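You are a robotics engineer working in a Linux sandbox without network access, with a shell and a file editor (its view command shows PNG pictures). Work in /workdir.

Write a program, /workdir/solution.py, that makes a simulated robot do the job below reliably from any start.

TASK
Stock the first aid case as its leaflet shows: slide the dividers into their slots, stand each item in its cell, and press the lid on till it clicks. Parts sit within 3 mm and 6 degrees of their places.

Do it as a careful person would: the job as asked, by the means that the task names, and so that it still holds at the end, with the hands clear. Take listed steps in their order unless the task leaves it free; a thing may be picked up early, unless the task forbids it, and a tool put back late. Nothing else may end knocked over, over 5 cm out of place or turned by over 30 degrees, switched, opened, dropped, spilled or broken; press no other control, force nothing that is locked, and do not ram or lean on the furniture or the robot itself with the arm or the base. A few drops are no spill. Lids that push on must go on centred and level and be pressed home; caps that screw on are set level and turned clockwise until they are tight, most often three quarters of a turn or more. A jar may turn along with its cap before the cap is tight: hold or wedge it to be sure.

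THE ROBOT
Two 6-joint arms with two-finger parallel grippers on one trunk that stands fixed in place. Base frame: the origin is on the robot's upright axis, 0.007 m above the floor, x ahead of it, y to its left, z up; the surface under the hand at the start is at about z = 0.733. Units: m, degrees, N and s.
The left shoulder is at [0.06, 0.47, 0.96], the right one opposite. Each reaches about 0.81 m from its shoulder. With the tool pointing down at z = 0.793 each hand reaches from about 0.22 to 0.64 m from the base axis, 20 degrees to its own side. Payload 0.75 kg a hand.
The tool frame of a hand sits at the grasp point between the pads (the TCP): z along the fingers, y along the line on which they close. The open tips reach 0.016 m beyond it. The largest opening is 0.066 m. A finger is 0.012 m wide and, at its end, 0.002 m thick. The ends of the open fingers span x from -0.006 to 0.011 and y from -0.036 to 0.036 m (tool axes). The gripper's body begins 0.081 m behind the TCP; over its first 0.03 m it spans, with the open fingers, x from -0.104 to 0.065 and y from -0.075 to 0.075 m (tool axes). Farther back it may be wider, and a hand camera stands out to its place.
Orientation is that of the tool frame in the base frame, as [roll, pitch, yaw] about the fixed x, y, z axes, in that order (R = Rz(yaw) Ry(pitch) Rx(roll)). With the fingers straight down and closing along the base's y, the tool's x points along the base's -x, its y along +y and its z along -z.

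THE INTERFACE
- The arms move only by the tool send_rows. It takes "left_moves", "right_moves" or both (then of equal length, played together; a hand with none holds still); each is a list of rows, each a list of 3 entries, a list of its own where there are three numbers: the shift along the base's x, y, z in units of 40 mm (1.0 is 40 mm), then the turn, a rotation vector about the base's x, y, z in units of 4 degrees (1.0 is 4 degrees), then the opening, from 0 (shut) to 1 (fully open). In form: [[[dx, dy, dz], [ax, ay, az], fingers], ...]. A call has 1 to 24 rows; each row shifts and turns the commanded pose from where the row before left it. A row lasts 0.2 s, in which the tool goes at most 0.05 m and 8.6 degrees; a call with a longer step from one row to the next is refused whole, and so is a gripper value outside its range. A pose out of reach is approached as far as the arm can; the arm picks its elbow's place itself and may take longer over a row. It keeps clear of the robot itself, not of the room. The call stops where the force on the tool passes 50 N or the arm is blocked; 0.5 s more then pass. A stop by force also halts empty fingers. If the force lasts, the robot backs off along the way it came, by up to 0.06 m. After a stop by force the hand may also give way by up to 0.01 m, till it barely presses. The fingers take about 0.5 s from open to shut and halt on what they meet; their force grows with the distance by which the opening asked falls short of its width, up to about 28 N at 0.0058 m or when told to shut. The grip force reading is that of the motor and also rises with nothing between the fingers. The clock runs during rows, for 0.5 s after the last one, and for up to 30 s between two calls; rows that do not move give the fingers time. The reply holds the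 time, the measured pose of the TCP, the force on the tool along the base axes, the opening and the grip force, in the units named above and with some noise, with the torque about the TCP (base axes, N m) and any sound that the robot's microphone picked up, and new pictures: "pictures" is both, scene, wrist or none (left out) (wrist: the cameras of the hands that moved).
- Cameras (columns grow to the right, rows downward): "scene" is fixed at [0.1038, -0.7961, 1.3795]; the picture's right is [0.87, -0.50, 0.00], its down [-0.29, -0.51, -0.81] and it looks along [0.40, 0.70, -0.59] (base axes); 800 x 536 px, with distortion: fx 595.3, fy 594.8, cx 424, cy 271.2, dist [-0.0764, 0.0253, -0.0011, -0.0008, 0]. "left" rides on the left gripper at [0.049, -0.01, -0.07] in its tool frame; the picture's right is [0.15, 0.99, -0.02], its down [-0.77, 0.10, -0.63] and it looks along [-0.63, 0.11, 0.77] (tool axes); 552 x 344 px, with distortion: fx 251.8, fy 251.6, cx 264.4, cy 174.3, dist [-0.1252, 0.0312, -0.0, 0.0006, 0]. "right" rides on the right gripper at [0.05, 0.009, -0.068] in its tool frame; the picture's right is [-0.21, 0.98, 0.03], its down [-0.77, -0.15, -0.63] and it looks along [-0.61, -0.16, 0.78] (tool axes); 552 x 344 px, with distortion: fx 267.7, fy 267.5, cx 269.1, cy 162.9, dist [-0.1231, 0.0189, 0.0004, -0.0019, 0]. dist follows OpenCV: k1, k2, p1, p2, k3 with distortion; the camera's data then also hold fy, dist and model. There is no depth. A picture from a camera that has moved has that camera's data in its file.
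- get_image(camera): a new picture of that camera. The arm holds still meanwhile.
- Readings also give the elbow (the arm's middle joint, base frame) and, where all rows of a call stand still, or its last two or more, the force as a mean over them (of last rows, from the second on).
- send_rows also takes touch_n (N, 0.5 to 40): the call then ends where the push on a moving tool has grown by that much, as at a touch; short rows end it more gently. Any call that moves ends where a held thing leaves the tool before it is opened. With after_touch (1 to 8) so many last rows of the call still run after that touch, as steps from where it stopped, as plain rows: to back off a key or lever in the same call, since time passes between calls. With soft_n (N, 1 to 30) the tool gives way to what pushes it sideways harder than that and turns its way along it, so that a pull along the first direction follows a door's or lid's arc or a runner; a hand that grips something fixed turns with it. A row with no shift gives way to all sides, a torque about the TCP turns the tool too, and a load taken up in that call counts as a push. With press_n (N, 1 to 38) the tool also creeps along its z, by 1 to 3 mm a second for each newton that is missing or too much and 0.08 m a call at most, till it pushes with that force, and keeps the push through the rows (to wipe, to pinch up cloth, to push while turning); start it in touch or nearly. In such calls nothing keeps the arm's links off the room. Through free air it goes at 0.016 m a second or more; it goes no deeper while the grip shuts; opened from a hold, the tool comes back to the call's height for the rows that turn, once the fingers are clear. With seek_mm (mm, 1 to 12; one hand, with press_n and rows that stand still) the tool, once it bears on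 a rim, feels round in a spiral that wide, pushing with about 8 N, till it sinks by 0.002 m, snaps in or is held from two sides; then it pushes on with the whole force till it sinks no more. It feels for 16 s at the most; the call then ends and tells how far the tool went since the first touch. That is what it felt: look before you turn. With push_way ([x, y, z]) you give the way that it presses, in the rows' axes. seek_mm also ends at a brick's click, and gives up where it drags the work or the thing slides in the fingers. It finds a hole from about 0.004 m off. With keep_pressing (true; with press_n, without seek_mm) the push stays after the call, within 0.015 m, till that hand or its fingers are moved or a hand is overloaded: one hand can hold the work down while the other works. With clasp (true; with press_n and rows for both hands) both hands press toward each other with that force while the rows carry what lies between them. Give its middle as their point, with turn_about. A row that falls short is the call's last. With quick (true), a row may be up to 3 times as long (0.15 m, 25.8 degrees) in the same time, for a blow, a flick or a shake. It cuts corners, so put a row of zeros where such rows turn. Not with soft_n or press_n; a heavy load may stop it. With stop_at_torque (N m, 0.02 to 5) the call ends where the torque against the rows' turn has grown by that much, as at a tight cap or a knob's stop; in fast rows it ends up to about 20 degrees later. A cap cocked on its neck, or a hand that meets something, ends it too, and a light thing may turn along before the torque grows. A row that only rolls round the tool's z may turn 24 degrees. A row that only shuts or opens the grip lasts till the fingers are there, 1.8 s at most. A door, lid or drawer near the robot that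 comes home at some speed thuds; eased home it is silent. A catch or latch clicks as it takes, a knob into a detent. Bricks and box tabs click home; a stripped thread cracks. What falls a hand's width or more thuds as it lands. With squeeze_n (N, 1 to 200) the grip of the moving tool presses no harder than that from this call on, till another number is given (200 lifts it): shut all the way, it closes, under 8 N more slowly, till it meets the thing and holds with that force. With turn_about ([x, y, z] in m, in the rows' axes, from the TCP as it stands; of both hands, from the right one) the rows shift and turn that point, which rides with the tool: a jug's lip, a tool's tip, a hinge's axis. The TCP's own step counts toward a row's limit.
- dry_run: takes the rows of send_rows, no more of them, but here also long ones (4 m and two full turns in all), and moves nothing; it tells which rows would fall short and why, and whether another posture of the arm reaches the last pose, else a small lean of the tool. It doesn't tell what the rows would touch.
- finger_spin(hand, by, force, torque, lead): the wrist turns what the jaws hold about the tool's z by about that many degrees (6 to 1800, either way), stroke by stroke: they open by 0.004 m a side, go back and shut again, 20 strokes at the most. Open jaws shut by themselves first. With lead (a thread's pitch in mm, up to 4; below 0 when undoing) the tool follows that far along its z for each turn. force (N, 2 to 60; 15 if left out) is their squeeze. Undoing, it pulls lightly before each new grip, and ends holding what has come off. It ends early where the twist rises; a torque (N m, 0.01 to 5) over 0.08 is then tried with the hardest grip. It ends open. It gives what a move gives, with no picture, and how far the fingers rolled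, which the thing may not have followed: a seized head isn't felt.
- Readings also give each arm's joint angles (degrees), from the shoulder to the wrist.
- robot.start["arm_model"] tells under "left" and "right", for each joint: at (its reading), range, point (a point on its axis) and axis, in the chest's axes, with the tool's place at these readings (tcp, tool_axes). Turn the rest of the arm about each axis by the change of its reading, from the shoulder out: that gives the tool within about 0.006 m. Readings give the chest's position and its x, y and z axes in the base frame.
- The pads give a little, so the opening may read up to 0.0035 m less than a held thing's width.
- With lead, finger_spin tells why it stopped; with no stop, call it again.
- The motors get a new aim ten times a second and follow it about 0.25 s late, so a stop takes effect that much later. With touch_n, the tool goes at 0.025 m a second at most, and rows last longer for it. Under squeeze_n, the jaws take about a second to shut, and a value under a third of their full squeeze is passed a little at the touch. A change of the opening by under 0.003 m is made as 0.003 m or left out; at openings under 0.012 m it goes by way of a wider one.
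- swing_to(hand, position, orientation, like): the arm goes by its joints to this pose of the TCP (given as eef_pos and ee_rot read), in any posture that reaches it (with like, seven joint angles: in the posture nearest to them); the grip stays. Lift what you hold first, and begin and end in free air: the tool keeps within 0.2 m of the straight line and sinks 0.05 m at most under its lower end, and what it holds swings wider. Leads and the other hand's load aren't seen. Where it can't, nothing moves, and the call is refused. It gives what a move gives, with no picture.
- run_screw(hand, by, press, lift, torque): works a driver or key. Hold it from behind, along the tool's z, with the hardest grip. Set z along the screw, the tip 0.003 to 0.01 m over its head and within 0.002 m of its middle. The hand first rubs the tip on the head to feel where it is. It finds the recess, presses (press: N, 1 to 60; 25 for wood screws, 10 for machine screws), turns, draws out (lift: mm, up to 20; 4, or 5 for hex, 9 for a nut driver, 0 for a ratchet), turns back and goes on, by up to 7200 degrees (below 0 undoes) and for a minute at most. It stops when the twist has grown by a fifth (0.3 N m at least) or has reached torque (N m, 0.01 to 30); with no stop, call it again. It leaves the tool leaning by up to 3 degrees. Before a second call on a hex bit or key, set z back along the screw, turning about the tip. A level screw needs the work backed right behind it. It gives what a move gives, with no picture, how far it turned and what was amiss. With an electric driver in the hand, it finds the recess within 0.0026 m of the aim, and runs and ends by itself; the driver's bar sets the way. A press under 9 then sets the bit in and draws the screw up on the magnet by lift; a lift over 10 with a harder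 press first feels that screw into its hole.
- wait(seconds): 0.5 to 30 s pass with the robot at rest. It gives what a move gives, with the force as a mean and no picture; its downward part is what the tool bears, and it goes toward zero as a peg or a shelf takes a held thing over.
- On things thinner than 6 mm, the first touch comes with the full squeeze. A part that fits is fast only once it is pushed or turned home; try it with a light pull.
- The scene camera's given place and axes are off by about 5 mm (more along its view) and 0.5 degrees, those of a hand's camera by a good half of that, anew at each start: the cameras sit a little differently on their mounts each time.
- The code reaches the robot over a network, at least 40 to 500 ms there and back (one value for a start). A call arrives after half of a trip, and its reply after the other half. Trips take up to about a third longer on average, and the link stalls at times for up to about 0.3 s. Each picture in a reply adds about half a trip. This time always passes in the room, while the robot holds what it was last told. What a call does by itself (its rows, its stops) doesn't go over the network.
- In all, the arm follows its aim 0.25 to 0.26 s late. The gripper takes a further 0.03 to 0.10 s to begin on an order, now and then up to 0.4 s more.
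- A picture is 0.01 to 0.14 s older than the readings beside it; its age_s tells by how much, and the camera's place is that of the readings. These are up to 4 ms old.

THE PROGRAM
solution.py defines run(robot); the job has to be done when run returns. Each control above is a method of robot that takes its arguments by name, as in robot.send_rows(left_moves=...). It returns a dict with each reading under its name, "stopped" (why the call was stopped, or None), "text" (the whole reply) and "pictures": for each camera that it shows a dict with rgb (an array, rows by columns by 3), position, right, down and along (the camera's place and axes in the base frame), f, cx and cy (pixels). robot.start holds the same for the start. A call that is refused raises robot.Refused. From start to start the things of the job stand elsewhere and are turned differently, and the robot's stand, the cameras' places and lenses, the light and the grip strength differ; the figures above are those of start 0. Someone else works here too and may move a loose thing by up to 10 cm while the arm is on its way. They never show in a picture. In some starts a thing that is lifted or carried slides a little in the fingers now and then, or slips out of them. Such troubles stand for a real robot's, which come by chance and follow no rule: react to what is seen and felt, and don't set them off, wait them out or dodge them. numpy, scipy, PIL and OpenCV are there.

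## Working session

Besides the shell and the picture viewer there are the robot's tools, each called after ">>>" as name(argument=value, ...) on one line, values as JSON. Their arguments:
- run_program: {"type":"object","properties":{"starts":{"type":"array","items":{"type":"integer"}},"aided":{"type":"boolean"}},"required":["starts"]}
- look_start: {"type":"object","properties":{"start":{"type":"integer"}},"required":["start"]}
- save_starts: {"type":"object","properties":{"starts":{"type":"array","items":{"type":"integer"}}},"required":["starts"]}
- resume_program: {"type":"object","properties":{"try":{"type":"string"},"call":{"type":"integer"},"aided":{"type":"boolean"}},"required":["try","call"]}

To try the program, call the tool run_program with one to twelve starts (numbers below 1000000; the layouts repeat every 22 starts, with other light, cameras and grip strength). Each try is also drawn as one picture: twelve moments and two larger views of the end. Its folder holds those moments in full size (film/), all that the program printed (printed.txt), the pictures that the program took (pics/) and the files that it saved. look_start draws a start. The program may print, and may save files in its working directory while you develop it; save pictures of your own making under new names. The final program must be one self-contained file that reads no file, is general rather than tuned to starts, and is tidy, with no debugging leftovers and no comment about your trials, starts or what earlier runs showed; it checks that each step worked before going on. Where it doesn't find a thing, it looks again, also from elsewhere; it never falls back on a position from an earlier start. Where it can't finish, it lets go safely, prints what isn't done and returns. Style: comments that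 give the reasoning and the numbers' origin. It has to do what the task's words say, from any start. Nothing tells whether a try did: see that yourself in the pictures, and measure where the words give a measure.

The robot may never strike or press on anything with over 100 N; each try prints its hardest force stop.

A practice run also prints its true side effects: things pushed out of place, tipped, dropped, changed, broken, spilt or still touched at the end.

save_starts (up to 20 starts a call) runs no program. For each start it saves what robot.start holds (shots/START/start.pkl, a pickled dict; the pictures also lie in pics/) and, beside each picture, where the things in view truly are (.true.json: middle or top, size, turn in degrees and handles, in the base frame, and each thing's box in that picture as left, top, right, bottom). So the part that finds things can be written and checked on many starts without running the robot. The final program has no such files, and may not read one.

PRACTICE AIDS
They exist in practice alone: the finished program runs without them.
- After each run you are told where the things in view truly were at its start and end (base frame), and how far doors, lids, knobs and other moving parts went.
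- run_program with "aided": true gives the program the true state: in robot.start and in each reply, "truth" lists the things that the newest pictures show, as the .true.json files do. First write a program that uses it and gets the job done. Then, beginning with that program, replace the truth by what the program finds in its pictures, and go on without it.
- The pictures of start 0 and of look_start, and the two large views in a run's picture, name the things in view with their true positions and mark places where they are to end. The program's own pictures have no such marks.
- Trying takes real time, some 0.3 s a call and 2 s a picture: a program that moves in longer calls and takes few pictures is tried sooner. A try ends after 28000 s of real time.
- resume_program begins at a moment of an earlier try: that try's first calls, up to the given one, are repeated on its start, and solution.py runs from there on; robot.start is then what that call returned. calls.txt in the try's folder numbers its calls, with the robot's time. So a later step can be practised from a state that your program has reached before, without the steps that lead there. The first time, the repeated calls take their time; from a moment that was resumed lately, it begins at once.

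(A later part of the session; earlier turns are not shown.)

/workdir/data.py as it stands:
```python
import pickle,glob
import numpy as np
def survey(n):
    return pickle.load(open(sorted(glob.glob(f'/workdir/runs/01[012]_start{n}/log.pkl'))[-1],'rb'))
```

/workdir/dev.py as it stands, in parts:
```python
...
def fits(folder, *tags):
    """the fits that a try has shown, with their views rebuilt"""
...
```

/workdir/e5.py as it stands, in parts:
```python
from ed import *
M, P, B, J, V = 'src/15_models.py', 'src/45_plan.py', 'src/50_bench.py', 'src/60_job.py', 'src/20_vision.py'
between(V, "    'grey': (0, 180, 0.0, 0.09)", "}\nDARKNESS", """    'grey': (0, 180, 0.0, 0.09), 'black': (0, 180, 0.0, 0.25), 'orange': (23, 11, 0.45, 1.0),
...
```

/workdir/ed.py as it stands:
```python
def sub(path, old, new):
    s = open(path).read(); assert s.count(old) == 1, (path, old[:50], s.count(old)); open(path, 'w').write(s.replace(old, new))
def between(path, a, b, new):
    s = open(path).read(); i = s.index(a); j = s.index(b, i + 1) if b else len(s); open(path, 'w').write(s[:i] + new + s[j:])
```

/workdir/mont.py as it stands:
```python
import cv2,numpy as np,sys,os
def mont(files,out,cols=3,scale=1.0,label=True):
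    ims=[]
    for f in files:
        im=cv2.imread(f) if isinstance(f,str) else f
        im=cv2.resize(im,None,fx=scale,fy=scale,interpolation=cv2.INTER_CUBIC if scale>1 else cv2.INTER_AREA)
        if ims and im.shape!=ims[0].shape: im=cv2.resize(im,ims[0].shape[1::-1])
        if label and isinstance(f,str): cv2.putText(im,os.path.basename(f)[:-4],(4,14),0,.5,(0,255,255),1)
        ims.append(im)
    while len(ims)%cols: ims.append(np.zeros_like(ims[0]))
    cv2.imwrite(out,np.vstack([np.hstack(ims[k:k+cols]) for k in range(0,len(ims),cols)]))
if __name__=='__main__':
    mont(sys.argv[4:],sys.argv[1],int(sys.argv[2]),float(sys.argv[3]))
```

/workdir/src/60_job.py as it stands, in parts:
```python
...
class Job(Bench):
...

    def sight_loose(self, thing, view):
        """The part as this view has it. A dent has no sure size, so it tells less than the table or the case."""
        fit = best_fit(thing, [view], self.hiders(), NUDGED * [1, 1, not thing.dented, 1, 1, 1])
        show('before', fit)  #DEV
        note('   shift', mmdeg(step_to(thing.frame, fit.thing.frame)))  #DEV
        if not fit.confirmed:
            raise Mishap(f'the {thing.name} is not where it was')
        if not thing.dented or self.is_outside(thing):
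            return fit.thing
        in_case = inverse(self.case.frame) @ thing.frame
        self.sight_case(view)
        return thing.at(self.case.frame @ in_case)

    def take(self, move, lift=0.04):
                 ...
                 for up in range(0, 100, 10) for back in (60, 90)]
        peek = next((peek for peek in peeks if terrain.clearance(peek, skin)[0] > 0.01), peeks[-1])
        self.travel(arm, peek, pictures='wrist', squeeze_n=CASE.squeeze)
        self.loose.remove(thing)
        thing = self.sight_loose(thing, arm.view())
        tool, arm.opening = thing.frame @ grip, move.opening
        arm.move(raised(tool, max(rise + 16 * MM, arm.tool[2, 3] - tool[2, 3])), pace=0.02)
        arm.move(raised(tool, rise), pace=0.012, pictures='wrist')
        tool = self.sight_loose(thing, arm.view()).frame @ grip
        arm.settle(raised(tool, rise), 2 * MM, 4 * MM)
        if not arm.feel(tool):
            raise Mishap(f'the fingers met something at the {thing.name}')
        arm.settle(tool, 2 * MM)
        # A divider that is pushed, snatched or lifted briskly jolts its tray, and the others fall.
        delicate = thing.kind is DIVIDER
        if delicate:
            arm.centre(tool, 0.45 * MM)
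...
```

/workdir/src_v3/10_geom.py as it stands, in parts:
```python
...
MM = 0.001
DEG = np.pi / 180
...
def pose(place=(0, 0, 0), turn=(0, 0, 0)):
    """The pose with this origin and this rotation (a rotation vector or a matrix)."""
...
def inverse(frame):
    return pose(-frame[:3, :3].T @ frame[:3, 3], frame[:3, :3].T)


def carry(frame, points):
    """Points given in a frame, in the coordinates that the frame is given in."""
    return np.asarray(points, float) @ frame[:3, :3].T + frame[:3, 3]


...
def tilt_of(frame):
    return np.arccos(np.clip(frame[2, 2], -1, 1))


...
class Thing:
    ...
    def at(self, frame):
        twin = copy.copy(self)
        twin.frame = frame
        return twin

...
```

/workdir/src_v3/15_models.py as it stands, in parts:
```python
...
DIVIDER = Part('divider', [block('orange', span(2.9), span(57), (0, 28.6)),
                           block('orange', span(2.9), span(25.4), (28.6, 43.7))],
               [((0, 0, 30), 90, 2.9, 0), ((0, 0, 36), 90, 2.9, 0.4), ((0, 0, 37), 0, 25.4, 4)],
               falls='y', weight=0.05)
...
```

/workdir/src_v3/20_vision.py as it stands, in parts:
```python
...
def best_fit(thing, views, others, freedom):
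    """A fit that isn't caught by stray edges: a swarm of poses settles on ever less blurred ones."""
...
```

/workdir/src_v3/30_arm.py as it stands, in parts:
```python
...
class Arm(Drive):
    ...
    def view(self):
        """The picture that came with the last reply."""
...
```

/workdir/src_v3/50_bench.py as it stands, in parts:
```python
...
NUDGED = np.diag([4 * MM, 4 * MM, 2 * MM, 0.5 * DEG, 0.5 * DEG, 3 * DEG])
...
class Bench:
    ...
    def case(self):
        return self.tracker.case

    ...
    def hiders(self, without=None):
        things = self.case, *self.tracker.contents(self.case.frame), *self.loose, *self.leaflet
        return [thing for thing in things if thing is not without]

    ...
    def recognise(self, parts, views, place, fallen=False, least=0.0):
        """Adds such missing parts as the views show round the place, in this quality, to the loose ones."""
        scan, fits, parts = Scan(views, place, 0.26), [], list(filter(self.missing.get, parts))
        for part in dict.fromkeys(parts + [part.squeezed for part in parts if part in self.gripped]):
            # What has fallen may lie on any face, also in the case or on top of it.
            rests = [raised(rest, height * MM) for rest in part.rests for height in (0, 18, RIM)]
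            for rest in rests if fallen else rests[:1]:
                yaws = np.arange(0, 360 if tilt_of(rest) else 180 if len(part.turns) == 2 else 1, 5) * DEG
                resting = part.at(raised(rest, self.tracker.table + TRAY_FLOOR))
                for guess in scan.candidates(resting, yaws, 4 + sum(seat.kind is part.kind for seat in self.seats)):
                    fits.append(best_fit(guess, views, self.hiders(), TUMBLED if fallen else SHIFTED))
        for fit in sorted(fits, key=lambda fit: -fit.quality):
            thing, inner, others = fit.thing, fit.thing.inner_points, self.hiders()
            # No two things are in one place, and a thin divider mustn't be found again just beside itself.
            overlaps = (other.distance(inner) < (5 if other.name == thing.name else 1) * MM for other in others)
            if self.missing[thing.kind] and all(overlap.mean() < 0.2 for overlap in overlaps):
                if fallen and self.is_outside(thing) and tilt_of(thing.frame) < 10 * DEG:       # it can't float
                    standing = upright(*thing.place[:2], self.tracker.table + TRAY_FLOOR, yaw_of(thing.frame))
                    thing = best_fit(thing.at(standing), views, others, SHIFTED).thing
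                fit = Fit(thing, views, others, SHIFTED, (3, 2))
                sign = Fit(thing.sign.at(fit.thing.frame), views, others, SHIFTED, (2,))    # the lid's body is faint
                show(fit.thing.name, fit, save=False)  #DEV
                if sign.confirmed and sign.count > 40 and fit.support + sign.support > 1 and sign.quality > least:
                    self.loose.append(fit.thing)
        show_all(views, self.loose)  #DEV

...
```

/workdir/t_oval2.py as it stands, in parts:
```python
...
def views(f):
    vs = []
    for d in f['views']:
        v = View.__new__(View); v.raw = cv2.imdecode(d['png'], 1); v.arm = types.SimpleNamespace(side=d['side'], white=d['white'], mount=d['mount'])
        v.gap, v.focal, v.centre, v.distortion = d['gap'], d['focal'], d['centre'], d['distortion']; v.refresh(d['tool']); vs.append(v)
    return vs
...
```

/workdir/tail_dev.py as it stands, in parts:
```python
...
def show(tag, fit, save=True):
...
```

```bash
cd /workdir && cat t_jolt.py; python3 t_jolt.py 046 047 048 049 051 052 053 054 2>&1 | tail -30; cat src/20_vision.py
```

```text
import pickle,sys,glob,re,numpy as np
from scipy.spatial.transform import Rotation
np.set_printoptions(precision=1,suppress=True,linewidth=200)
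rows=[];names=[]
for f in sorted(sum((glob.glob(f'runs/{p}*/replies.pkl') for p in sys.argv[1:]),[])):
    s,R=pickle.load(open(f,'rb'))
    if s['t']>1: continue
    L=open(f.replace('replies.pkl','log.txt')).read().split('\n'); kind=None
    def D(k): return np.array([t['centre'] for t in R[k-1][2].get('truth',[]) if 'divider' in t['name']]).reshape(-1,3)*1000
    for l in L:
        w=l.split()
        if len(w)<2: continue
        if w[1]=='take': kind=w[2]; side=w[3]
        if w[1] in('feel','settle','centre'): miss=np.array(l[l.index('[')+1:l.index(']')].split(),float); k0=int(w[0])
        if w[1]=='gap' and kind=='divider':
            kind=None; k1=int(w[0]); a,b=R[k0-1][2],R[k1-1][2]; M=Rotation.from_euler('xyz',a[side+'_ee_rot'],degrees=True).as_matrix(); p=np.array(a[side+'_eef_pos'])*1000
            A,B,C=D(k0),D(k1),D(k1+2)
            if not(len(A)==len(B)==len(C)>1): continue
            i=np.linalg.norm(A-p,axis=1).argmin(); o=(np.abs(A[:,2]-A[i,2])<.5)&(np.arange(len(A))!=i)
            if not o.any(): continue
            y=M[:,1]; rows.append([np.degrees(np.arccos(-M[2,2])),miss[:3]@y,(np.array(b[side+'_eef_pos'])*1000-p)@y,(B[i]-A[i])@y,(B-A)[o].mean(0)@y,(C-B)[o].mean(0)@y,o.sum(),miss[5]]); names.append(f.split('/')[1]+' %d'%k0)
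rows=np.array(rows); print(len(rows),'lean miss handmove own tray_close tray_lift n yaw'); print(rows.mean(0),rows.std(0))
for n,r in zip(names,rows):
    if max(abs(r[4]),abs(r[5]))>.3: print(n,r)
print('own vs miss+move: residual sd',np.std(rows[:,3]-rows[:,1]-rows[:,2]),'own>1.5:',(abs(rows[:,3])>1.5).sum())
363 lean miss handmove own tray_close tray_lift n yaw
[18.4 -0.   0.1 -0.2 -0.  -0.   4.  -0. ] [13.   0.3  0.5  0.7  0.2  0.1  2.   0.2]
046_start132 150 [ 2.8 -0.2  0.1  0.  -0.5  0.   2.  -0. ]
046_start142 143 [ 1.3 -0.6  0.9  0.  -0.3  0.   3.   0.2]
046_start145 162 [23.6  0.4  0.   0.   0.  -0.5  2.   0.1]
046_start153 86 [32.3 -1.3  0.4 -0.1 -0.7 -0.4  6.   0.3]
047_start150 330 [10.3  0.2  0.6  0.  -0.5  0.   2.  -0.4]
047_start162 51 [30.4 -0.2  0.6  0.   0.  -0.5  7.   0.1]
047_start166 153 [21.1 -0.4  0.8 -1.  -0.3  0.   3.  -0.2]
048_start167 77 [16.5  0.2 -0.4  0.5  0.2  0.5  6.   0.3]
048_start168 96 [30.7 -0.1  0.3 -0.   0.   0.8  6.  -0.1]
048_start168 161 [10.7 -0.2  0.  -1.  -0.3  0.   3.  -0.3]
048_start171 165 [ 5.1 -0.1  0.5 -0.9 -0.9  0.   1.  -0.3]
049_start175 58 [17.9  0.4 -0.1  1.   0.9 -0.   7.   0.1]
049_start175 184 [26.7 -0.8  0.2 -1.  -2.1  0.   2.   0.3]
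049_start175 207 [26.9 -0.3 -0.  -0.6 -1.   0.   1.  -0.3]
049_start181 177 [ 6.9 -0.4  0.1 -1.1  0.  -1.   2.   0. ]
049_start188 60 [47.2  0.2 -0.7 -1.  -0.7 -0.1  7.   0.1]
051_start207 155 [ 1.7  0.3 -0.2 -0.  -0.3  0.   2.  -0.4]
053_start190 142 [11.  -0.2  0.  -1.  -0.7  0.   3.  -0.4]
053_start192 120 [35.9  0.4  0.3  0.9  0.5  0.   4.  -0.4]
053_start194 177 [ 9.8  0.2  0.1 -0.3  0.  -0.5  2.  -0.1]
054_start197 60 [12.6 -0.2  0.   0.   0.  -0.8  7.  -0. ]
054_start197 84 [32.3  0.3 -0.1  1.   0.2  1.   6.  -0.2]
054_start198 45 [22.4 -0.4  0.4 -1.  -0.4  0.   7.   0.2]
054_start198 200 [10.3 -0.  -0.1 -0.2  1.  -1.   1.  -0.1]
own vs miss+move: residual sd 0.48152293755127634 own>1.5: 7


# ----------------------------------------------------------------------------
# Seeing: known shapes are matched to the pictures' edges; colour only tells them apart
# ----------------------------------------------------------------------------

# Hue and its leeway (degrees), least and most saturation, with the case's white as neutral.
COLOURS = {
    'white': (0, 180, 0.0, 0.16), 'rib': (0, 180, 0.0, 0.3), 'finger': (0, 180, 0.0, 1.0),
    'clear': (0, 180, 0.0, 0.35), 'label': (0, 180, 0.0, 0.3),
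    'grey': (0, 180, 0.0, 0.09), 'black': (0, 180, 0.0, 0.25), 'orange': (23, 11, 0.45, 1.0),
    'red': (2, 11, 0.37, 1.0), 'pink': (322, 26, 0.17, 0.55), 'brown': (16, 12, 0.27, 0.8),
    'beige': (39, 13, 0.17, 0.42), 'yellow': (51, 12, 0.3, 1.0), 'green': (127, 14, 0.23, 1.0),
    'teal': (181, 14, 0.33, 1.0), 'blue': (217, 11, 0.33, 1.0), 'purple': (273, 14, 0.21, 1.0),
}
DARKNESS = {'finger': 2, 'rib': 1}      # darker than the background, and than white
GRID = 1.5 * MM                         # of the maps seen from above


def sample(image, pixels, method=cv2.INTER_LINEAR):
    """The image's values at a two-dimensional array of pixel positions."""
    return cv2.remap(image, pixels.astype(np.float32), None, method, borderMode=cv2.BORDER_REPLICATE)


def likeness(rgb, colour):
    """How well each pixel goes with the colour, from 0 to 1."""
    hue, saturation, _ = cv2.split(cv2.cvtColor(np.maximum(rgb, 0) + np.float32(6), cv2.COLOR_RGB2HSV))
    middle, leeway, least, most = COLOURS[colour]
    off_hue = np.maximum(np.abs(wrap(hue - middle, 360)) - leeway, 0) / 10
    off_saturation = np.maximum(np.maximum(least - saturation, saturation - most), 0) / 0.08
    return np.exp(-off_hue ** 2 - off_saturation ** 2)


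class View:
    """A picture from a hand's camera, and where that hand was."""

    def __init__(self, arm, picture):
        self.arm, self.angles, self.gap = arm, arm.angles, arm.gap
        self.raw = np.asarray(picture['rgb'])
        self.focal = np.array([picture['f'], picture['fy']])
        self.centre = np.array([picture['cx'], picture['cy']])
        self.distortion = np.array(picture['dist'], float)
        self.refresh()

    def refresh(self, tool=None):
        """Takes up what is known by now of the arm and its camera."""
        self.rgb = (self.raw / self.arm.white).astype(np.float32)
        self.tool = self.arm.true_pose(self.angles) if tool is None else tool
        self.frame = self.tool @ self.arm.mount
        self.eye = self.frame[:3, 3]
        self.fingers = make_fingers(round(self.gap / MM)).at(self.tool)

    def project(self, points):
        local = carry(inverse(self.frame), points)
        x, y = np.moveaxis(local[..., :2] / np.maximum(local[..., 2:], 1e-4), -1, 0)
        k1, k2, p1, p2, k3 = self.distortion
        r2 = np.minimum(x * x + y * y, 3.0)     # the lens model holds only a little beyond the corners
        gain = 1 + r2 * (k1 + r2 * (k2 + r2 * k3)) + 2 * (p1 * np.clip(y, -2, 2) + p2 * np.clip(x, -2, 2))
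        return np.stack([x * gain + p2 * r2, y * gain + p1 * r2], -1) * self.focal + self.centre

    def rays(self, pixels):
        flat = cv2.undistortPointsIter(((pixels - self.centre) / self.focal).reshape(-1, 1, 2), np.eye(3),
                                       self.distortion, None, None, (3, 20, 1e-7))[:, 0]
        return unit(np.c_[flat, np.ones(len(flat))]) @ self.frame[:3, :3].T

    def holds(self, pixels, border=3):
        return np.all((pixels > border) & (pixels < np.array(self.raw.shape[1::-1]) - 1 - border), -1)

    def open_sight(self):
        """At a quarter of the picture's size: 1 where the fingers aren't in the way."""
        pixels = np.stack(np.meshgrid(*[np.arange(0.0, size, 4) for size in self.raw.shape[1::-1]]), -1)
        clear = np.isinf(cast([self.fingers], self.eye, self.rays(pixels))[0])
        return cv2.erode(clear.reshape(pixels.shape[:2]).astype(np.float32), np.ones((3, 3)))

    def rectified(self, points):
        """The picture drawn on a grid of points, and where it really shows them."""
        pixels = self.project(points)
        return sample(self.rgb, pixels), sample(self.open_sight, pixels / 4) * self.holds(pixels)


class Outline:
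    """Points on the edges of a thing that show in a view, some pixels apart."""

    def __init__(self, view, thing, others):
        self.view, self.count = view, 0
        ends = thing.outline(view.eye)
        lengths = np.linalg.norm(np.cross(*unit(ends - view.eye).swapaxes(0, 1)), axis=1) * view.focal[0]
        points, along = spaced(ends, lengths, np.clip(lengths.sum() / 300, 2, 6))
        pixels = view.project(points)
        inside = view.holds(pixels)
        if not inside.any():
            return
        points, along, pixels = points[inside], along[inside], pixels[inside]
        slopes = (view.project(points[:, None] + 1e-5 * np.eye(3)) - pixels[:, None]) / 1e-5
        normals = unit(np.einsum('nk,nkj->nj', along, slopes))[:, ::-1] * [1, -1]
        across = pixels + np.array([-1.5, -0.1, 0.1, 1.5])[:, None, None] * normals
        hiders = [] if thing.name == 'fingers' else [view.fingers, *others]
        depths, colours = (a.reshape(4, -1) for a in cast([thing], view.eye, view.rays(across)))
        hidden = cast(hiders, view.eye, view.rays(pixels + (across[::3] - pixels) * 2))[0].reshape(2, -1)
        distances = np.linalg.norm(points - view.eye, axis=1)
        # An edge shows where the colour changes or the surface bends, unless another lies too near.
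        bent = np.abs(depths[0] + depths[3] - 2 * distances) > 0.5 * distances / view.focal[0]
        keep = (depths[1:3].max(0) > distances - MM) & (depths[1:3].min(0) > distances - 3 * MM)
        keep &= (hidden.min(0) > distances) & (colours[0] == colours[1]) & (colours[2] == colours[3])
        keep &= (bent | (colours[0] != colours[3])) & np.all(colours != 'hidden', 0) & np.any(colours != '', 0)
        keep &= (colours[0] != colours[3]) | ~np.isin(colours[0], list(DARKNESS))
        self.count, self.pixels, self.normals = keep.sum(), pixels[keep], normals[keep]
        self.colours, self.points = colours[::3, keep], points[keep]
        shifts = np.einsum('nkj,nj->nk', slopes[keep], self.normals)
        self.terms = np.c_[shifts, np.cross(self.points - thing.place, shifts)]     # pixels per step

    def edges(self, reach):
        """Along each normal: offsets, the contrast of an edge there (or 0), and how well its colours fit."""
        offsets = np.arange(-reach - 1.5, reach + 1.6, 0.5)
        strips = sample(self.view.rgb, self.pixels[:, None] + offsets[:, None] * self.normals[:, None],
                        cv2.INTER_CUBIC)
        change = ndimage.gaussian_filter1d(strips, 1.2, axis=1, order=1, mode='nearest')[:, 3:-3]
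        contrast = np.linalg.norm(change, axis=2)
        fitting = np.ones_like(contrast)
        for before, after in set(zip(*self.colours)):
            rows = (self.colours[0] == before) & (self.colours[1] == after)
            for colour, other, part in ((before, after, slice(0, -6)), (after, before, slice(6, None))):
                like = likeness(strips[rows, part], colour or other)
                fitting[rows] *= 0.2 + 0.8 * (like if colour else 1 - like)
            fitting[rows] *= change[rows].sum(2) * (DARKNESS.get(before, 0) - DARKNESS.get(after, 0)) >= 0
        low, peak, high = contrast[:, :-2], contrast[:, 1:-1], contrast[:, 2:]
        between = np.clip(0.25 * (low - high) / np.minimum(low - 2 * peak + high, -1e-6), -0.25, 0.25)
        return offsets[4:-4] + between, peak * ((peak >= high) & (peak > low) & (peak > 3)), fitting[:, 1:-1]

    def search(self, reach):
        """How far along each normal the likeliest edge lies, and how well its colours fit (0 for none)."""
        offsets, contrast, fitting = self.edges(reach)
        best = np.arange(self.count), (np.sqrt(contrast) * fitting * np.exp(-(offsets / reach) ** 2 / 2)).argmax(1)
        return offsets[best], fitting[best] * (contrast[best] > 0)


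def outlines_of(thing, views, others):
    return [outline for view in views if (outline := Outline(view, thing, others)).count]


def spaced(ends, lengths, spacing):
    """Evenly spaced points on line segments, and the segments' directions there."""
    totals = np.cumsum(lengths)
    marks = np.arange(spacing / 2, totals[-1], spacing)
    edge = np.searchsorted(totals, marks)
    along = ends[edge, 1] - ends[edge, 0]
    return ends[edge, 0] + along * ((totals[edge] - marks) / lengths[edge])[:, None], unit(along)


ON_TABLE = np.diag([10 * MM, 10 * MM, 1.5 * MM, 0, 0, 10 * DEG])
ANYHOW = np.diag(spread(20 * MM, 5 * DEG))


class Fit:
    """A thing moved till its edges lie on those in the views.

    The columns of `freedom` are the steps by which its pose may be off. `support` is the share of
    its outline that the pictures confirm, `covariance` how well that fixes its pose.
    """

    def __init__(self, thing, views, others=(), freedom=ON_TABLE, reaches=(5, 3, 2), amounts=(0,) * 6):
        self.views, self.others, self.thing = views, others, thing.at(nudged(thing.frame, freedom @ amounts))
        self.guess = thing.frame  #DEV
        for reach in reaches:
            self.support, self.merit, self.count, self.covariance = 0.0, 0.0, 0, freedom @ freedom.T
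            if not (outlines := outlines_of(self.thing, views, others)):
                return
            terms = np.concatenate([outline.terms for outline in outlines]) @ freedom
            offsets, fitting = map(np.concatenate, zip(*(outline.search(reach) for outline in outlines)))
            offsets, self.count = offsets + terms @ amounts, len(terms)
            # Neighbours err alike, so a view counts as 40 points at most, good to half a pixel.
            worth = (fitting > 0) * min(1, 40 * len(outlines) / self.count) / 0.5 ** 2
            for scale in np.array([0.6, 0.4, 0.3, 0.2, 0.2]) * reach:
                weights = worth / (1 + ((offsets - terms @ amounts) / scale) ** 2)
                normal = terms.T @ (terms * weights[:, None]) + np.eye(6)
                amounts = np.linalg.solve(normal, terms.T @ (weights * offsets))
            self.thing.frame = nudged(thing.frame, freedom @ amounts)
            self.covariance = freedom @ np.linalg.solve(normal, freedom.T)
            hits = np.exp(-((offsets - terms @ amounts) / 1.2) ** 2) / (self.count + 5)
            self.support, self.merit = hits @ (fitting > 0), hits @ np.sqrt(fitting) - unlikelihood(amounts)

    def colouring(self):
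        """How well the pixels that the thing covers go with its colours. Glare leaves that open."""
        total, count = 0.0, 1e-9
        for view in self.views:
            for colour, rgb in covered(view, self.thing, self.others).items():
                glare = (rgb * view.arm.white).max(1) > 245
                total, count = total + np.maximum(likeness(rgb[None], colour), 0.6 * glare).sum(), count + len(rgb)
        return total / count

    @property
    def quality(self):
        return self.support * self.colouring

    @property
    def evidence(self):
        """Also counts how much is in view, as any straight edge confirms a sliver of a big thing."""
        return (self.support - 0.25) * self.colouring * self.count

    @property
    def confirmed(self):
        """Stray edges alone give a support of 0.2 to 0.4; a clear outline makes up for washed-out colours."""
        return self.support > 0.42 and self.colouring > np.interp(self.support, (0.42, 0.6, 0.72), (0.57, 0.4, 0.2))


def unlikelihood(amounts):
    return 0.015 * np.log1p(np.square(amounts)).sum(-1)


def best_fit(thing, views, others, freedom):
    """A fit that isn't caught by stray edges: a swarm of poses settles on ever less blurred ones."""
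    starts = [np.zeros(6)]
    if outlines := outlines_of(thing, views, others):
        terms = np.concatenate([outline.terms for outline in outlines]) @ freedom
        reach = int(np.clip(2 * np.linalg.norm(terms, axis=1).mean(), 8, 48))
        _, contrast, fitting = map(np.concatenate, zip(*(outline.edges(reach) for outline in outlines)))
        chance = np.random.default_rng(0)
        rows = chance.permutation(len(terms))[:250]
        terms, marks = terms[rows], np.pad(np.sqrt(fitting * np.minimum(contrast / 8, 1))[rows], ((0, 0), (9, 9)))
        swarms = chance.normal(size=(6, 200, 6)) * np.linspace(0.4, 1.4, 6)[:, None, None]
        for blur in np.geomspace(reach / 5, 0.8, 12):
            size = 2 * int(3 * blur) + 1
            hill = np.exp(-np.linspace(-1.5, 1.5, size) ** 2)[None] - 1
            blurred = ndimage.grey_dilation(marks, structure=hill, mode='constant')
            cells = np.clip((2 * swarms @ terms.T + marks.shape[1] / 2).astype(int), 0, marks.shape[1] - 1)
            scores = blurred[np.arange(len(terms)), cells].mean(2) - unlikelihood(swarms)
            fittest = np.take_along_axis(swarms, np.argsort(-scores)[:, :20, None], 1)
            scatter = np.linalg.cholesky(np.linalg.inv(12 * terms.T @ terms / len(terms) / blur ** 2 + 4 * np.eye(6)))
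            swarms = np.tile(fittest, (1, 10, 1)) + chance.normal(size=swarms.shape) @ scatter.T
        for start in fittest[np.argsort(-scores.max(1))[:4], 0]:
            if np.all(np.abs((starts - start) @ terms.T).mean(1) > 0.7):
                starts.append(start)
    return max((Fit(thing, views, others, freedom, (4, 3, 2), start) for start in starts), key=lambda fit: fit.merit)


def covered(view, thing, others=()):
    """For each of the thing's colours, samples of the picture where that colour should show."""
    corners = np.clip(view.project(carry(thing.frame, thing.corners)), 0, np.array(view.raw.shape[1::-1]) - 1)
    pixels = np.stack(np.meshgrid(*np.linspace(corners.min(0), corners.max(0), 36).T), -1)
    rays = view.rays(pixels)
    depths, colours = cast([thing], view.eye, rays)
    shown = (depths < cast([view.fingers, *others], view.eye, rays)[0]) & (colours != 'hidden')
    rgb = sample(view.rgb, pixels).reshape(-1, 3)
    return {colour: rgb[shown & (colours == colour)] for colour in set(colours[shown])}


class Scan:
    """Looks for shapes in a square of the table, in the views redrawn as from above.

    A thing's top edges fall on each other in all views when these are drawn at the edges' height.
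    """

    def __init__(self, views, middle, half_width):
        self.views, self.levels = views, {}
        steps = np.arange(-half_width, half_width, GRID)
        self.places = np.stack(np.meshgrid(middle[0] + steps, middle[1] + steps, indexing='ij'), -1)

    def level(self, height):
        """Each view at that height with its share in each cell, and the edges' mean orientation."""
        key = round(height / (2 * MM))
        if key not in self.levels:
            points = np.dstack([self.places, np.full(self.places.shape[:2], key * 2 * MM)])
            images, shown = zip(*(view.rectified(points) for view in self.views))
            shares = (np.array(shown) / (np.sum(shown, 0) + 0.4)).astype(np.float32)
            edges = 0
            for image, share in zip(images, shares):
                smooth = cv2.GaussianBlur(np.log(image + 25), (0, 0), 0.7)
                slope = cv2.Sobel(smooth, -1, 0, 1) + 1j * cv2.Sobel(smooth, -1, 1, 0)
                edges = edges + share * (slope ** 2).sum(2) / ((np.abs(slope) ** 2).sum(2) + 0.1)
            self.levels[key] = images, shares, cv2.GaussianBlur(np.dstack([edges.real, edges.imag]), (0, 0), 0.8)
        return self.levels[key]

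    @staticmethod
    def summed(image, offsets, weights):
        """For each cell, the weighted sum of the image at these offsets (complex) from it."""
        cells = np.round(np.array([offsets.real, offsets.imag]) / GRID).astype(int)
        half = np.abs(cells).max(1, keepdims=True)
        kernel = np.zeros(2 * half[:, 0] + 1, np.float32)
        np.add.at(kernel, tuple(cells + half), weights)
        return cv2.filter2D(image, -1, kernel, borderType=cv2.BORDER_CONSTANT)

    def candidates(self, thing, yaws, count):
        """The likeliest poses of the thing, which is given at its height over the base's origin."""
        eye, sign = 1000 * UP, thing.sign.at(thing.frame)
        ends = sign.outline(eye)
        rim, along = spaced(ends, np.linalg.norm(np.diff(ends[..., :2], axis=1)[:, 0], axis=1), GRID)
        beside = rim + np.array([-0.5, 0.5])[:, None, None] * MM * unit(np.cross(along, UP))
        depths, colours = (a.reshape(2, -1) for a in cast([sign], eye, unit(beside.reshape(-1, 3) - eye)))
        tops = np.maximum(eye[2] - depths, 0)
        shows = (colours[0] != colours[1]) | (np.abs(tops[0] - tops[1]) > 4 * MM)
        shows &= np.abs(tops.max(0) - rim[:, 2]) < MM
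        rim, normals = rim[shows], unit(along[shows, :2]) @ [1j, -1]
        layers = [(rim[part, :2] @ [1, 1j], normals[part] ** 2 / len(rim), self.level(rim[part, 2].mean())[2])
                  for part in by_height(rim, 8 * MM)]
        body = sign.inner_points
        fills = []
        for part in by_height(body, 12 * MM):
            images, shares, _ = self.level(body[part, 2].mean())
            like = sum(share * likeness(image, thing.colour) for image, share in zip(images, shares))
            fills.append((body[part, :2] @ [1, 1j], like))
        scores = []
        for turn in np.exp(1j * np.asarray(yaws)):
            edges = sum(self.summed(image[..., 0], points * turn, (weights * turn ** 2).real)
                        + self.summed(image[..., 1], points * turn, (weights * turn ** 2).imag)
                        for points, weights, image in layers)
            colour = sum(self.summed(like, points * turn, 1 / len(body)) for points, like in fills)
            scores.append(edges * (0.05 + colour))
        best, which = np.max(scores, 0), np.argmax(scores, 0)
        peaks = np.argwhere((best == ndimage.maximum_filter(best, 11)) & (best > 0))
        peaks = sorted(map(tuple, peaks), key=lambda cell: -best[cell])[:count]
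        self.scores = [best[cell] for cell in peaks]  #DEV
        return [thing.at(upright(*self.places[cell], 0, yaws[which[cell]]) @ thing.frame) for cell in peaks]


def by_height(points, step):
    """Masks that sort the points into layers from the top down; scant layers are left out."""
    layers = ((points[:, 2].max() - points[:, 2]) // step).astype(int)
    return [layers == k for k in np.flatnonzero(np.bincount(layers) > 0.1 * len(points))]
```

```bash
cd /workdir && cat t_best.py | head -40; cat > t_dtilt.py <<'EOF'
import sys,glob,re,numpy as np
rows=[]
for p in sys.argv[1:]:
  for f in sorted(glob.glob(f'runs/{p}*/log.txt')):
    kind=None
    for l in open(f):
        w=l.split()
        if len(w)<3: continue
        if w[1]=='take': kind=w[2]; n=0
        if w[1]=='fit' and w[2]=='before' and kind=='divider':
            n+=1; rows.append((n,float(w[-4][1:-1]),float(w[-3][1:]),float(w[-2][1:]),f.split('/')[1],w[0]))
for n in (1,2):
    a=np.array([r[1:4] for r in rows if r[0]==n]); print(n,len(a),'tilt pct',np.percentile(a[:,0],[50,90,97,99]),'sup',np.percentile(a[:,1],[1,3,10,50]),'col',np.percentile(a[:,2],[1,3,10,50]))
for r in rows:
    if r[1]>1.6: print(r)
EOF
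python3 t_dtilt.py 046 047 048 049 051 053 054; cd runs/054_start198; python3 - <<'EOF'
import cv2,glob
a=cv2.imread(glob.glob('d043_*before.jpg')[0]); b=cv2.imread(glob.glob('d041_*before.jpg')[0])
import numpy as np
cv2.imwrite('/workdir/m.jpg',np.hstack([b,a]))
EOF
```

```text
from dev import *
import os
np.set_printoptions(precision=1)
def mmdeg(s): return s/spread(MM,DEG)
def held_freedom(view,guess,dev):
    axes=view.tool[:3,:3]; fr=linalg.block_diag(axes,axes); fr[:3,3:]=np.cross(axes.T,guess.place-carry(view.tool,TIP)).T
    return fr*dev
tag=sys.argv[1]; out=[]; ims=[]; T=0
for fo in sorted(f.split('/')[1] for a in sys.argv[2:] for f in glob.glob(f'runs/{a}*/fits.pkl')):
    for f in fits(fo,tag):
        g=f.thing.at(f.guess); v=f.views[0]
        fr={'held':held_freedom(v,g,np.array([4*MM,.5*MM,4*MM,2*DEG,6*DEG,3*DEG])),'before':NUDGED,'case':np.diag(spread(5*MM,1.5*DEG)),'after':np.diag([3*MM,3*MM,.7*MM,DEG,DEG,3*DEG])}[tag]
        old=Fit(f.thing,f.views,f.others,fr*.01,(2,)); t=time.time(); new=best_fit(g,f.views,f.others,fr); T+=time.time()-t
        new2=Fit(new.thing,f.views,f.others,fr*.01,(2,))
        d=np.linalg.norm(new.thing.place-f.thing.place)/MM; out.append((old.merit,new2.merit,d))
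        if d>1.5:
            print(fo[:3]+fo[9:],f.call,f.name[:10],'m %.2f->%.2f s %.2f->%.2f d%.1f'%(old.merit,new2.merit,old.support,new.support,d),mmdeg(step_to(np.eye(4),inverse(g.frame)@new.thing.frame)))
            ims.append(np.hstack([draw(v,[f.thing],f.others),draw(v,[new.thing],f.others)]))
o=np.array(out); print(len(o),'mean merit %.3f %.3f'%(o[:,0].mean(),o[:,1].mean()),'time %.2f'%(T/len(o)))
for i,im in enumerate(ims): cv2.imwrite(f'/tmp/b{i}.png',im)
1 370 tilt pct [0.6 0.9 1.  1.1] sup [0.72   0.7707 0.81   0.86  ] col [0.3869 0.4414 0.549  0.81  ]
2 368 tilt pct [0.5 0.8 1.1 1.6] sup [0.6167 0.68   0.72   0.79  ] col [0.48 0.52 0.55 0.7 ]
(2, 2.2, 0.61, 0.93, '054_start198', '43')
(1, 1.7, 0.55, 0.38, '054_start198', '181')
(1, 10.6, 0.72, 0.55, '054_start198', '196')
(2, 11.9, 0.81, 0.79, '054_start198', '198')
(1, 12.0, 0.8, 0.72, '054_start198', '227')
(2, 12.2, 0.74, 0.83, '054_start198', '229')
```

View /workdir/m.jpg

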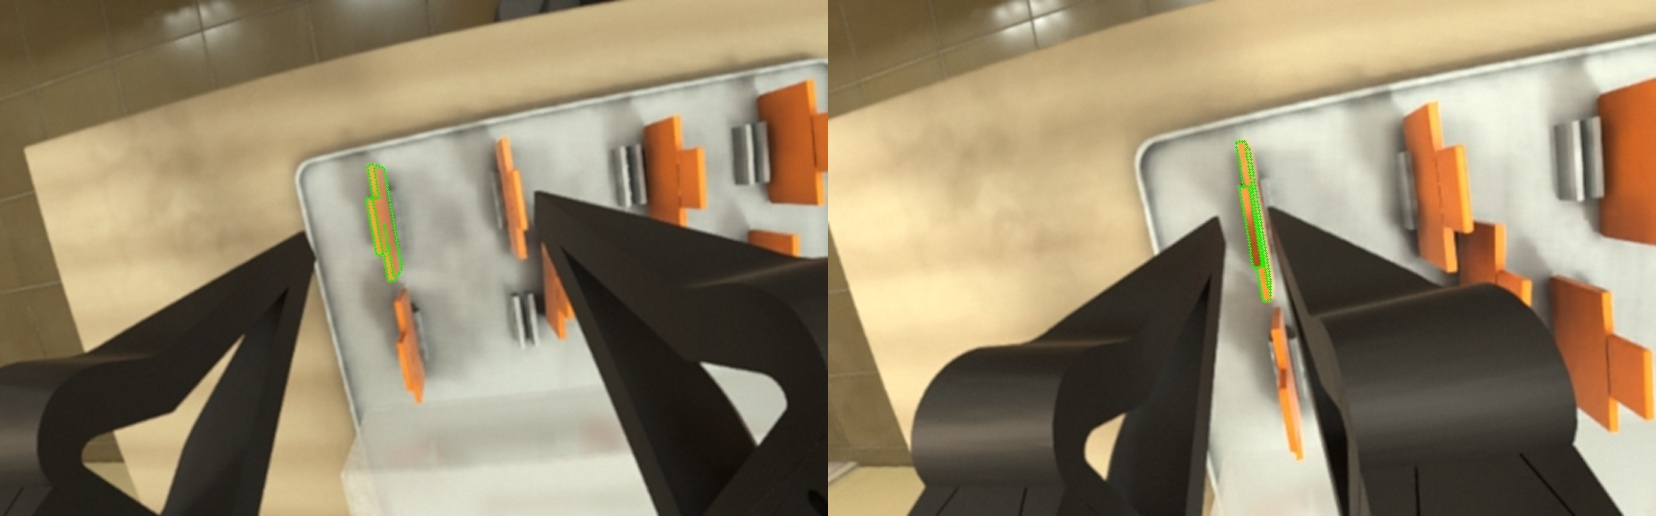

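```bash
cd /workdir && grep -n "def fits" -A22 dev.py; cat > t_dt2.py <<'EOF'
from dev import *
rows=[]
for fo in sorted(f.split('/')[1] for a in sys.argv[1:] for f in glob.glob(f'runs/{a}*/fits.pkl')):
    F=[f for f in fits(fo,'before') if f.name=='divider']
    for a,b in zip(F,F[1:]):
        if not np.allclose(a.thing.frame,b.guess): continue
        g=b.thing.at(b.guess); r=[]
        for fr in (NUDGED, NUDGED*[1,1,1,0,0,1], NUDGED*[1,1,1,.3,.3,1]):
            f=best_fit(g,b.views,b.others,fr); rel=inverse(g.frame)@f.thing.frame
            s=np.sign((inverse(g.frame)@b.views[0].tool)[0,1])
            r+=[s*carry(rel,[0,0,.035])[0]/MM,s*rel[0,3]/MM,f.support]
        rows.append(r)
        if abs(r[1])>1.2 or abs(r[4])>1.2: print(fo,b.call,np.array(r))
R=np.array(rows); print(len(R),R.mean(0),R.std(0))
EOF
timeout 550 python3 t_dt2.py 053 054 049 2>&1 | tail -40
```

```text
53:def fits(folder, *tags):
54-    """the fits that a try has shown, with their views rebuilt"""
55-    import types
56-    for f in pickle.load(open(f'/workdir/runs/{folder}/fits.pkl', 'rb')):
57-        if tags and f['tag'] not in tags: continue
58-        vs = []
59-        for d in f['views']:
60-            v = View.__new__(View); v.raw = cv2.imdecode(d['png'], 1); v.arm = types.SimpleNamespace(side=d['side'], white=d['white'], mount=d['mount'])
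61-            v.gap, v.focal, v.centre, v.distortion = d['gap'], d['focal'], d['centre'], d['distortion']; v.refresh(d['tool']); vs.append(v)
62-        yield types.SimpleNamespace(**{**f, 'views': vs, 'thing': BYNAME[f['name']].at(f['frame']), 'others': [BYNAME[n].at(F) for n, F in f['others']], 'folder': folder})
049_start177 109 [1.57 1.34 0.87 1.46 1.46 0.86 1.48 1.44 0.86]
049_start177 134 [2.04 1.79 0.86 1.96 1.96 0.84 1.96 1.93 0.85]
049_start177 156 [2.1  2.04 0.85 2.04 2.04 0.84 2.07 2.04 0.85]
049_start177 183 [1.84 1.76 0.84 1.66 1.65 0.83 1.82 1.78 0.83]
049_start177 204 [1.47 1.49 0.8  1.57 1.56 0.81 1.6  1.59 0.81]
049_start177 227 [1.68 1.54 0.85 1.52 1.52 0.83 1.6  1.55 0.84]
049_start178 118 [1.35 1.39 0.78 1.37 1.37 0.78 1.37 1.38 0.78]
049_start181 65 [1.33 1.5  0.82 1.4  1.4  0.81 1.39 1.45 0.81]
049_start181 114 [1.21 1.23 0.82 1.24 1.24 0.82 1.24 1.24 0.82]
053_start190 96 [1.6  1.55 0.83 1.53 1.53 0.82 1.57 1.55 0.82]
053_start190 118 [1.27 1.21 0.82 1.19 1.19 0.82 1.24 1.21 0.82]
053_start190 161 [1.3  1.4  0.79 1.36 1.36 0.79 1.32 1.37 0.79]
053_start191 81 [1.1  1.2  0.84 1.16 1.16 0.83 1.13 1.18 0.83]
053_start191 195 [1.25 1.26 0.73 1.26 1.26 0.74 1.25 1.26 0.73]
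053_start191 240 [1.09 1.3  0.79 1.12 1.12 0.75 1.13 1.2  0.77]
053_start192 71 [1.55 1.55 0.82 1.48 1.48 0.83 1.48 1.49 0.83]
053_start192 113 [1.46 1.43 0.79 1.41 1.41 0.8  1.49 1.47 0.8 ]
053_start194 71 [0.89 1.25 0.69 0.88 0.88 0.63 0.89 0.98 0.65]
053_start196 51 [1.26 1.29 0.81 1.28 1.28 0.81 1.27 1.28 0.81]
053_start196 117 [1.32 1.42 0.8  1.42 1.42 0.79 1.39 1.42 0.8 ]
053_start196 145 [1.3  1.33 0.75 1.35 1.35 0.75 1.34 1.35 0.75]
053_start196 167 [1.15 1.19 0.79 1.21 1.21 0.8  1.2  1.21 0.8 ]
054_start198 43 [-0.5  -1.44  0.61  0.03  0.03  0.78  0.04  0.08  0.78]
054_start198 136 [-1.06 -1.49  0.52 -1.38 -1.38  0.48 -1.36 -1.4   0.47]
144 [0.65 0.69 0.79 0.66 0.66 0.79 0.66 0.68 0.79] [0.51 0.55 0.05 0.51 0.51 0.06 0.51 0.51 0.06]
```

```bash
cd /workdir && cat > t_dt3.py <<'EOF'
from dev import *
rows=[]
for fo in sorted(f.split('/')[1] for a in sys.argv[1:] for f in glob.glob(f'runs/{a}*/fits.pkl')):
    F=[f for f in fits(fo,'before') if f.name=='divider']
    for a,b in zip([None]+F,F):
        if a and np.allclose(a.thing.frame,b.guess): continue
        r=[]
        for lean in (0,-12,12):
            f=best_fit(b.thing.at(b.guess@pose(turn=(0,lean*DEG,0))),b.views,b.others,NUDGED); r+=[f.support,f.merit,f.colouring]
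        rows.append(r)
        if max(r[4],r[7])>r[1]-.05: print(fo,b.call,np.array(r))
R=np.array(rows); print(len(R),R.mean(0),R.std(0))
EOF
timeout 570 python3 t_dt3.py 053 054 049 2>&1 | tail -40
```

```text
054_start198 85 [0.46 0.24 0.32 0.21 0.15 0.16 0.85 0.75 0.73]
054_start198 181 [0.55 0.3  0.38 0.32 0.18 0.23 0.79 0.71 0.84]
146 [0.85 0.73 0.83 0.46 0.29 0.56 0.47 0.31 0.73] [0.06 0.09 0.13 0.09 0.06 0.15 0.11 0.1  0.23]
```

```bash
cd /workdir && python3 - <<'EOF'
from ed import *
between('src/60_job.py', '    def sight_loose(self, thing, view):', "        show('before', fit)", '''    def sight_loose(self, thing, view, near=False):
        """The part as this view has it. A dent has no sure size, so it tells less than the table or the case.

        A jolted divider leans in its holder by 12 degrees. From `near` it shows edge on, which hides its tilt.
        """
        tilting = 0.3 if near else 1
        freedom = NUDGED * [1, 1, not thing.dented, tilting, tilting, 1]
        leans = (0, -12, 12) if thing.kind is DIVIDER and not near else (0,)
        guesses = [thing.at(thing.frame @ pose(turn=(0, lean * DEG, 0))) for lean in leans]
        fit = max((best_fit(guess, [view], self.hiders(), freedom) for guess in guesses), key=lambda fit: fit.merit)
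''')
sub('src/60_job.py', "tool = self.sight_loose(thing, arm.view()).frame @ grip", "tool = self.sight_loose(thing, arm.view(), near=True).frame @ grip")
sub('src/50_bench.py', "tilt_of(thing.frame) < 10 * DEG:       # it can't float", "tilt_of(thing.frame) < 7 * DEG:        # it can't float")
EOF
./build.sh dev; printf '054_start176 422\n' > resume.txt
```

```text
2286 solution.py
```

>>> resume_program(try="054_start176", call=422, aided=true)

```text
start 176: the program ran to its end; ended at 1202 s after 68 calls; force stops 0; side effects: none; picture: runs/055_start176/film.png
truly, at the start (base frame, m): first aid case middle [0.492, 0.014, 0.751], turned -85.0 degrees; case divider middle [0.328, -0.207, 0.759], turned -82.0 degrees; case divider middle [0.338, -0.269, 0.759], turned 93.0 degrees; case divider middle [0.34, -0.345, 0.759], turned 95.0 degrees; case divider middle [0.345, -0.409, 0.759], turned -87.0 degrees; case divider middle [0.397, -0.212, 0.759], turned 95.0 degrees; case divider middle [0.409, -0.285, 0.759], turned 99.0 degrees; case divider middle [0.382, -0.326, 0.759], turned 91.0 degrees; case divider middle [0.413, -0.404, 0.759], turned 95.0 degrees; eye wash bottle middle [0.325, 0.208, 0.77], turned -135.0 degrees; burn gel jar middle [0.336, 0.39, 0.764], turned 94.0 degrees; bandage strip box middle [0.482, 0.225, 0.769], turned -83.0 degrees; gauze pad box middle [0.456, 0.418, 0.765], turned -165.0 degrees; elastic bandage middle [0.407, 0.246, 0.764]; exam glove box middle [0.476, 0.319, 0.767], turned 62.0 degrees; iodine bottle middle [0.388, 0.347, 0.771], turned -101.0 degrees
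truly, at the end (base frame, m): first aid case middle [0.417, 0.009, 0.751], turned -38.0 degrees; case divider middle [0.438, 0.037, 0.761], turned -38.0 degrees; case divider middle [0.478, 0.007, 0.761], turned 142.0 degrees; case divider middle [0.455, -0.064, 0.761], turned 143.0 degrees; case divider middle [0.376, -0.004, 0.761], turned -38.0 degrees; case divider middle [0.399, 0.068, 0.761], turned 142.0 degrees; case divider middle [0.518, -0.024, 0.761], turned 142.0 degrees; case divider middle [0.395, -0.018, 0.761], turned 142.0 degrees; case divider middle [0.336, 0.027, 0.761], turned 142.0 degrees; eye wash bottle middle [0.316, 0.043, 0.773], turned -143.0 degrees; burn gel jar middle [0.357, 0.012, 0.767], turned 86.0 degrees; bandage strip box middle [0.385, -0.01, 0.772], turned -38.0 degrees; gauze pad box middle [0.424, -0.042, 0.768], turned 142.0 degrees; elastic bandage middle [0.473, -0.081, 0.766]; exam glove box middle [0.369, 0.09, 0.77], turned -38.0 degrees; iodine bottle middle [0.419, 0.052, 0.774], turned -143.0 degrees
Trying again, as the alcohol wipe box has shifted in its cell.
The case is stocked and its lid has clicked home.
calls 490 cpu 11
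```

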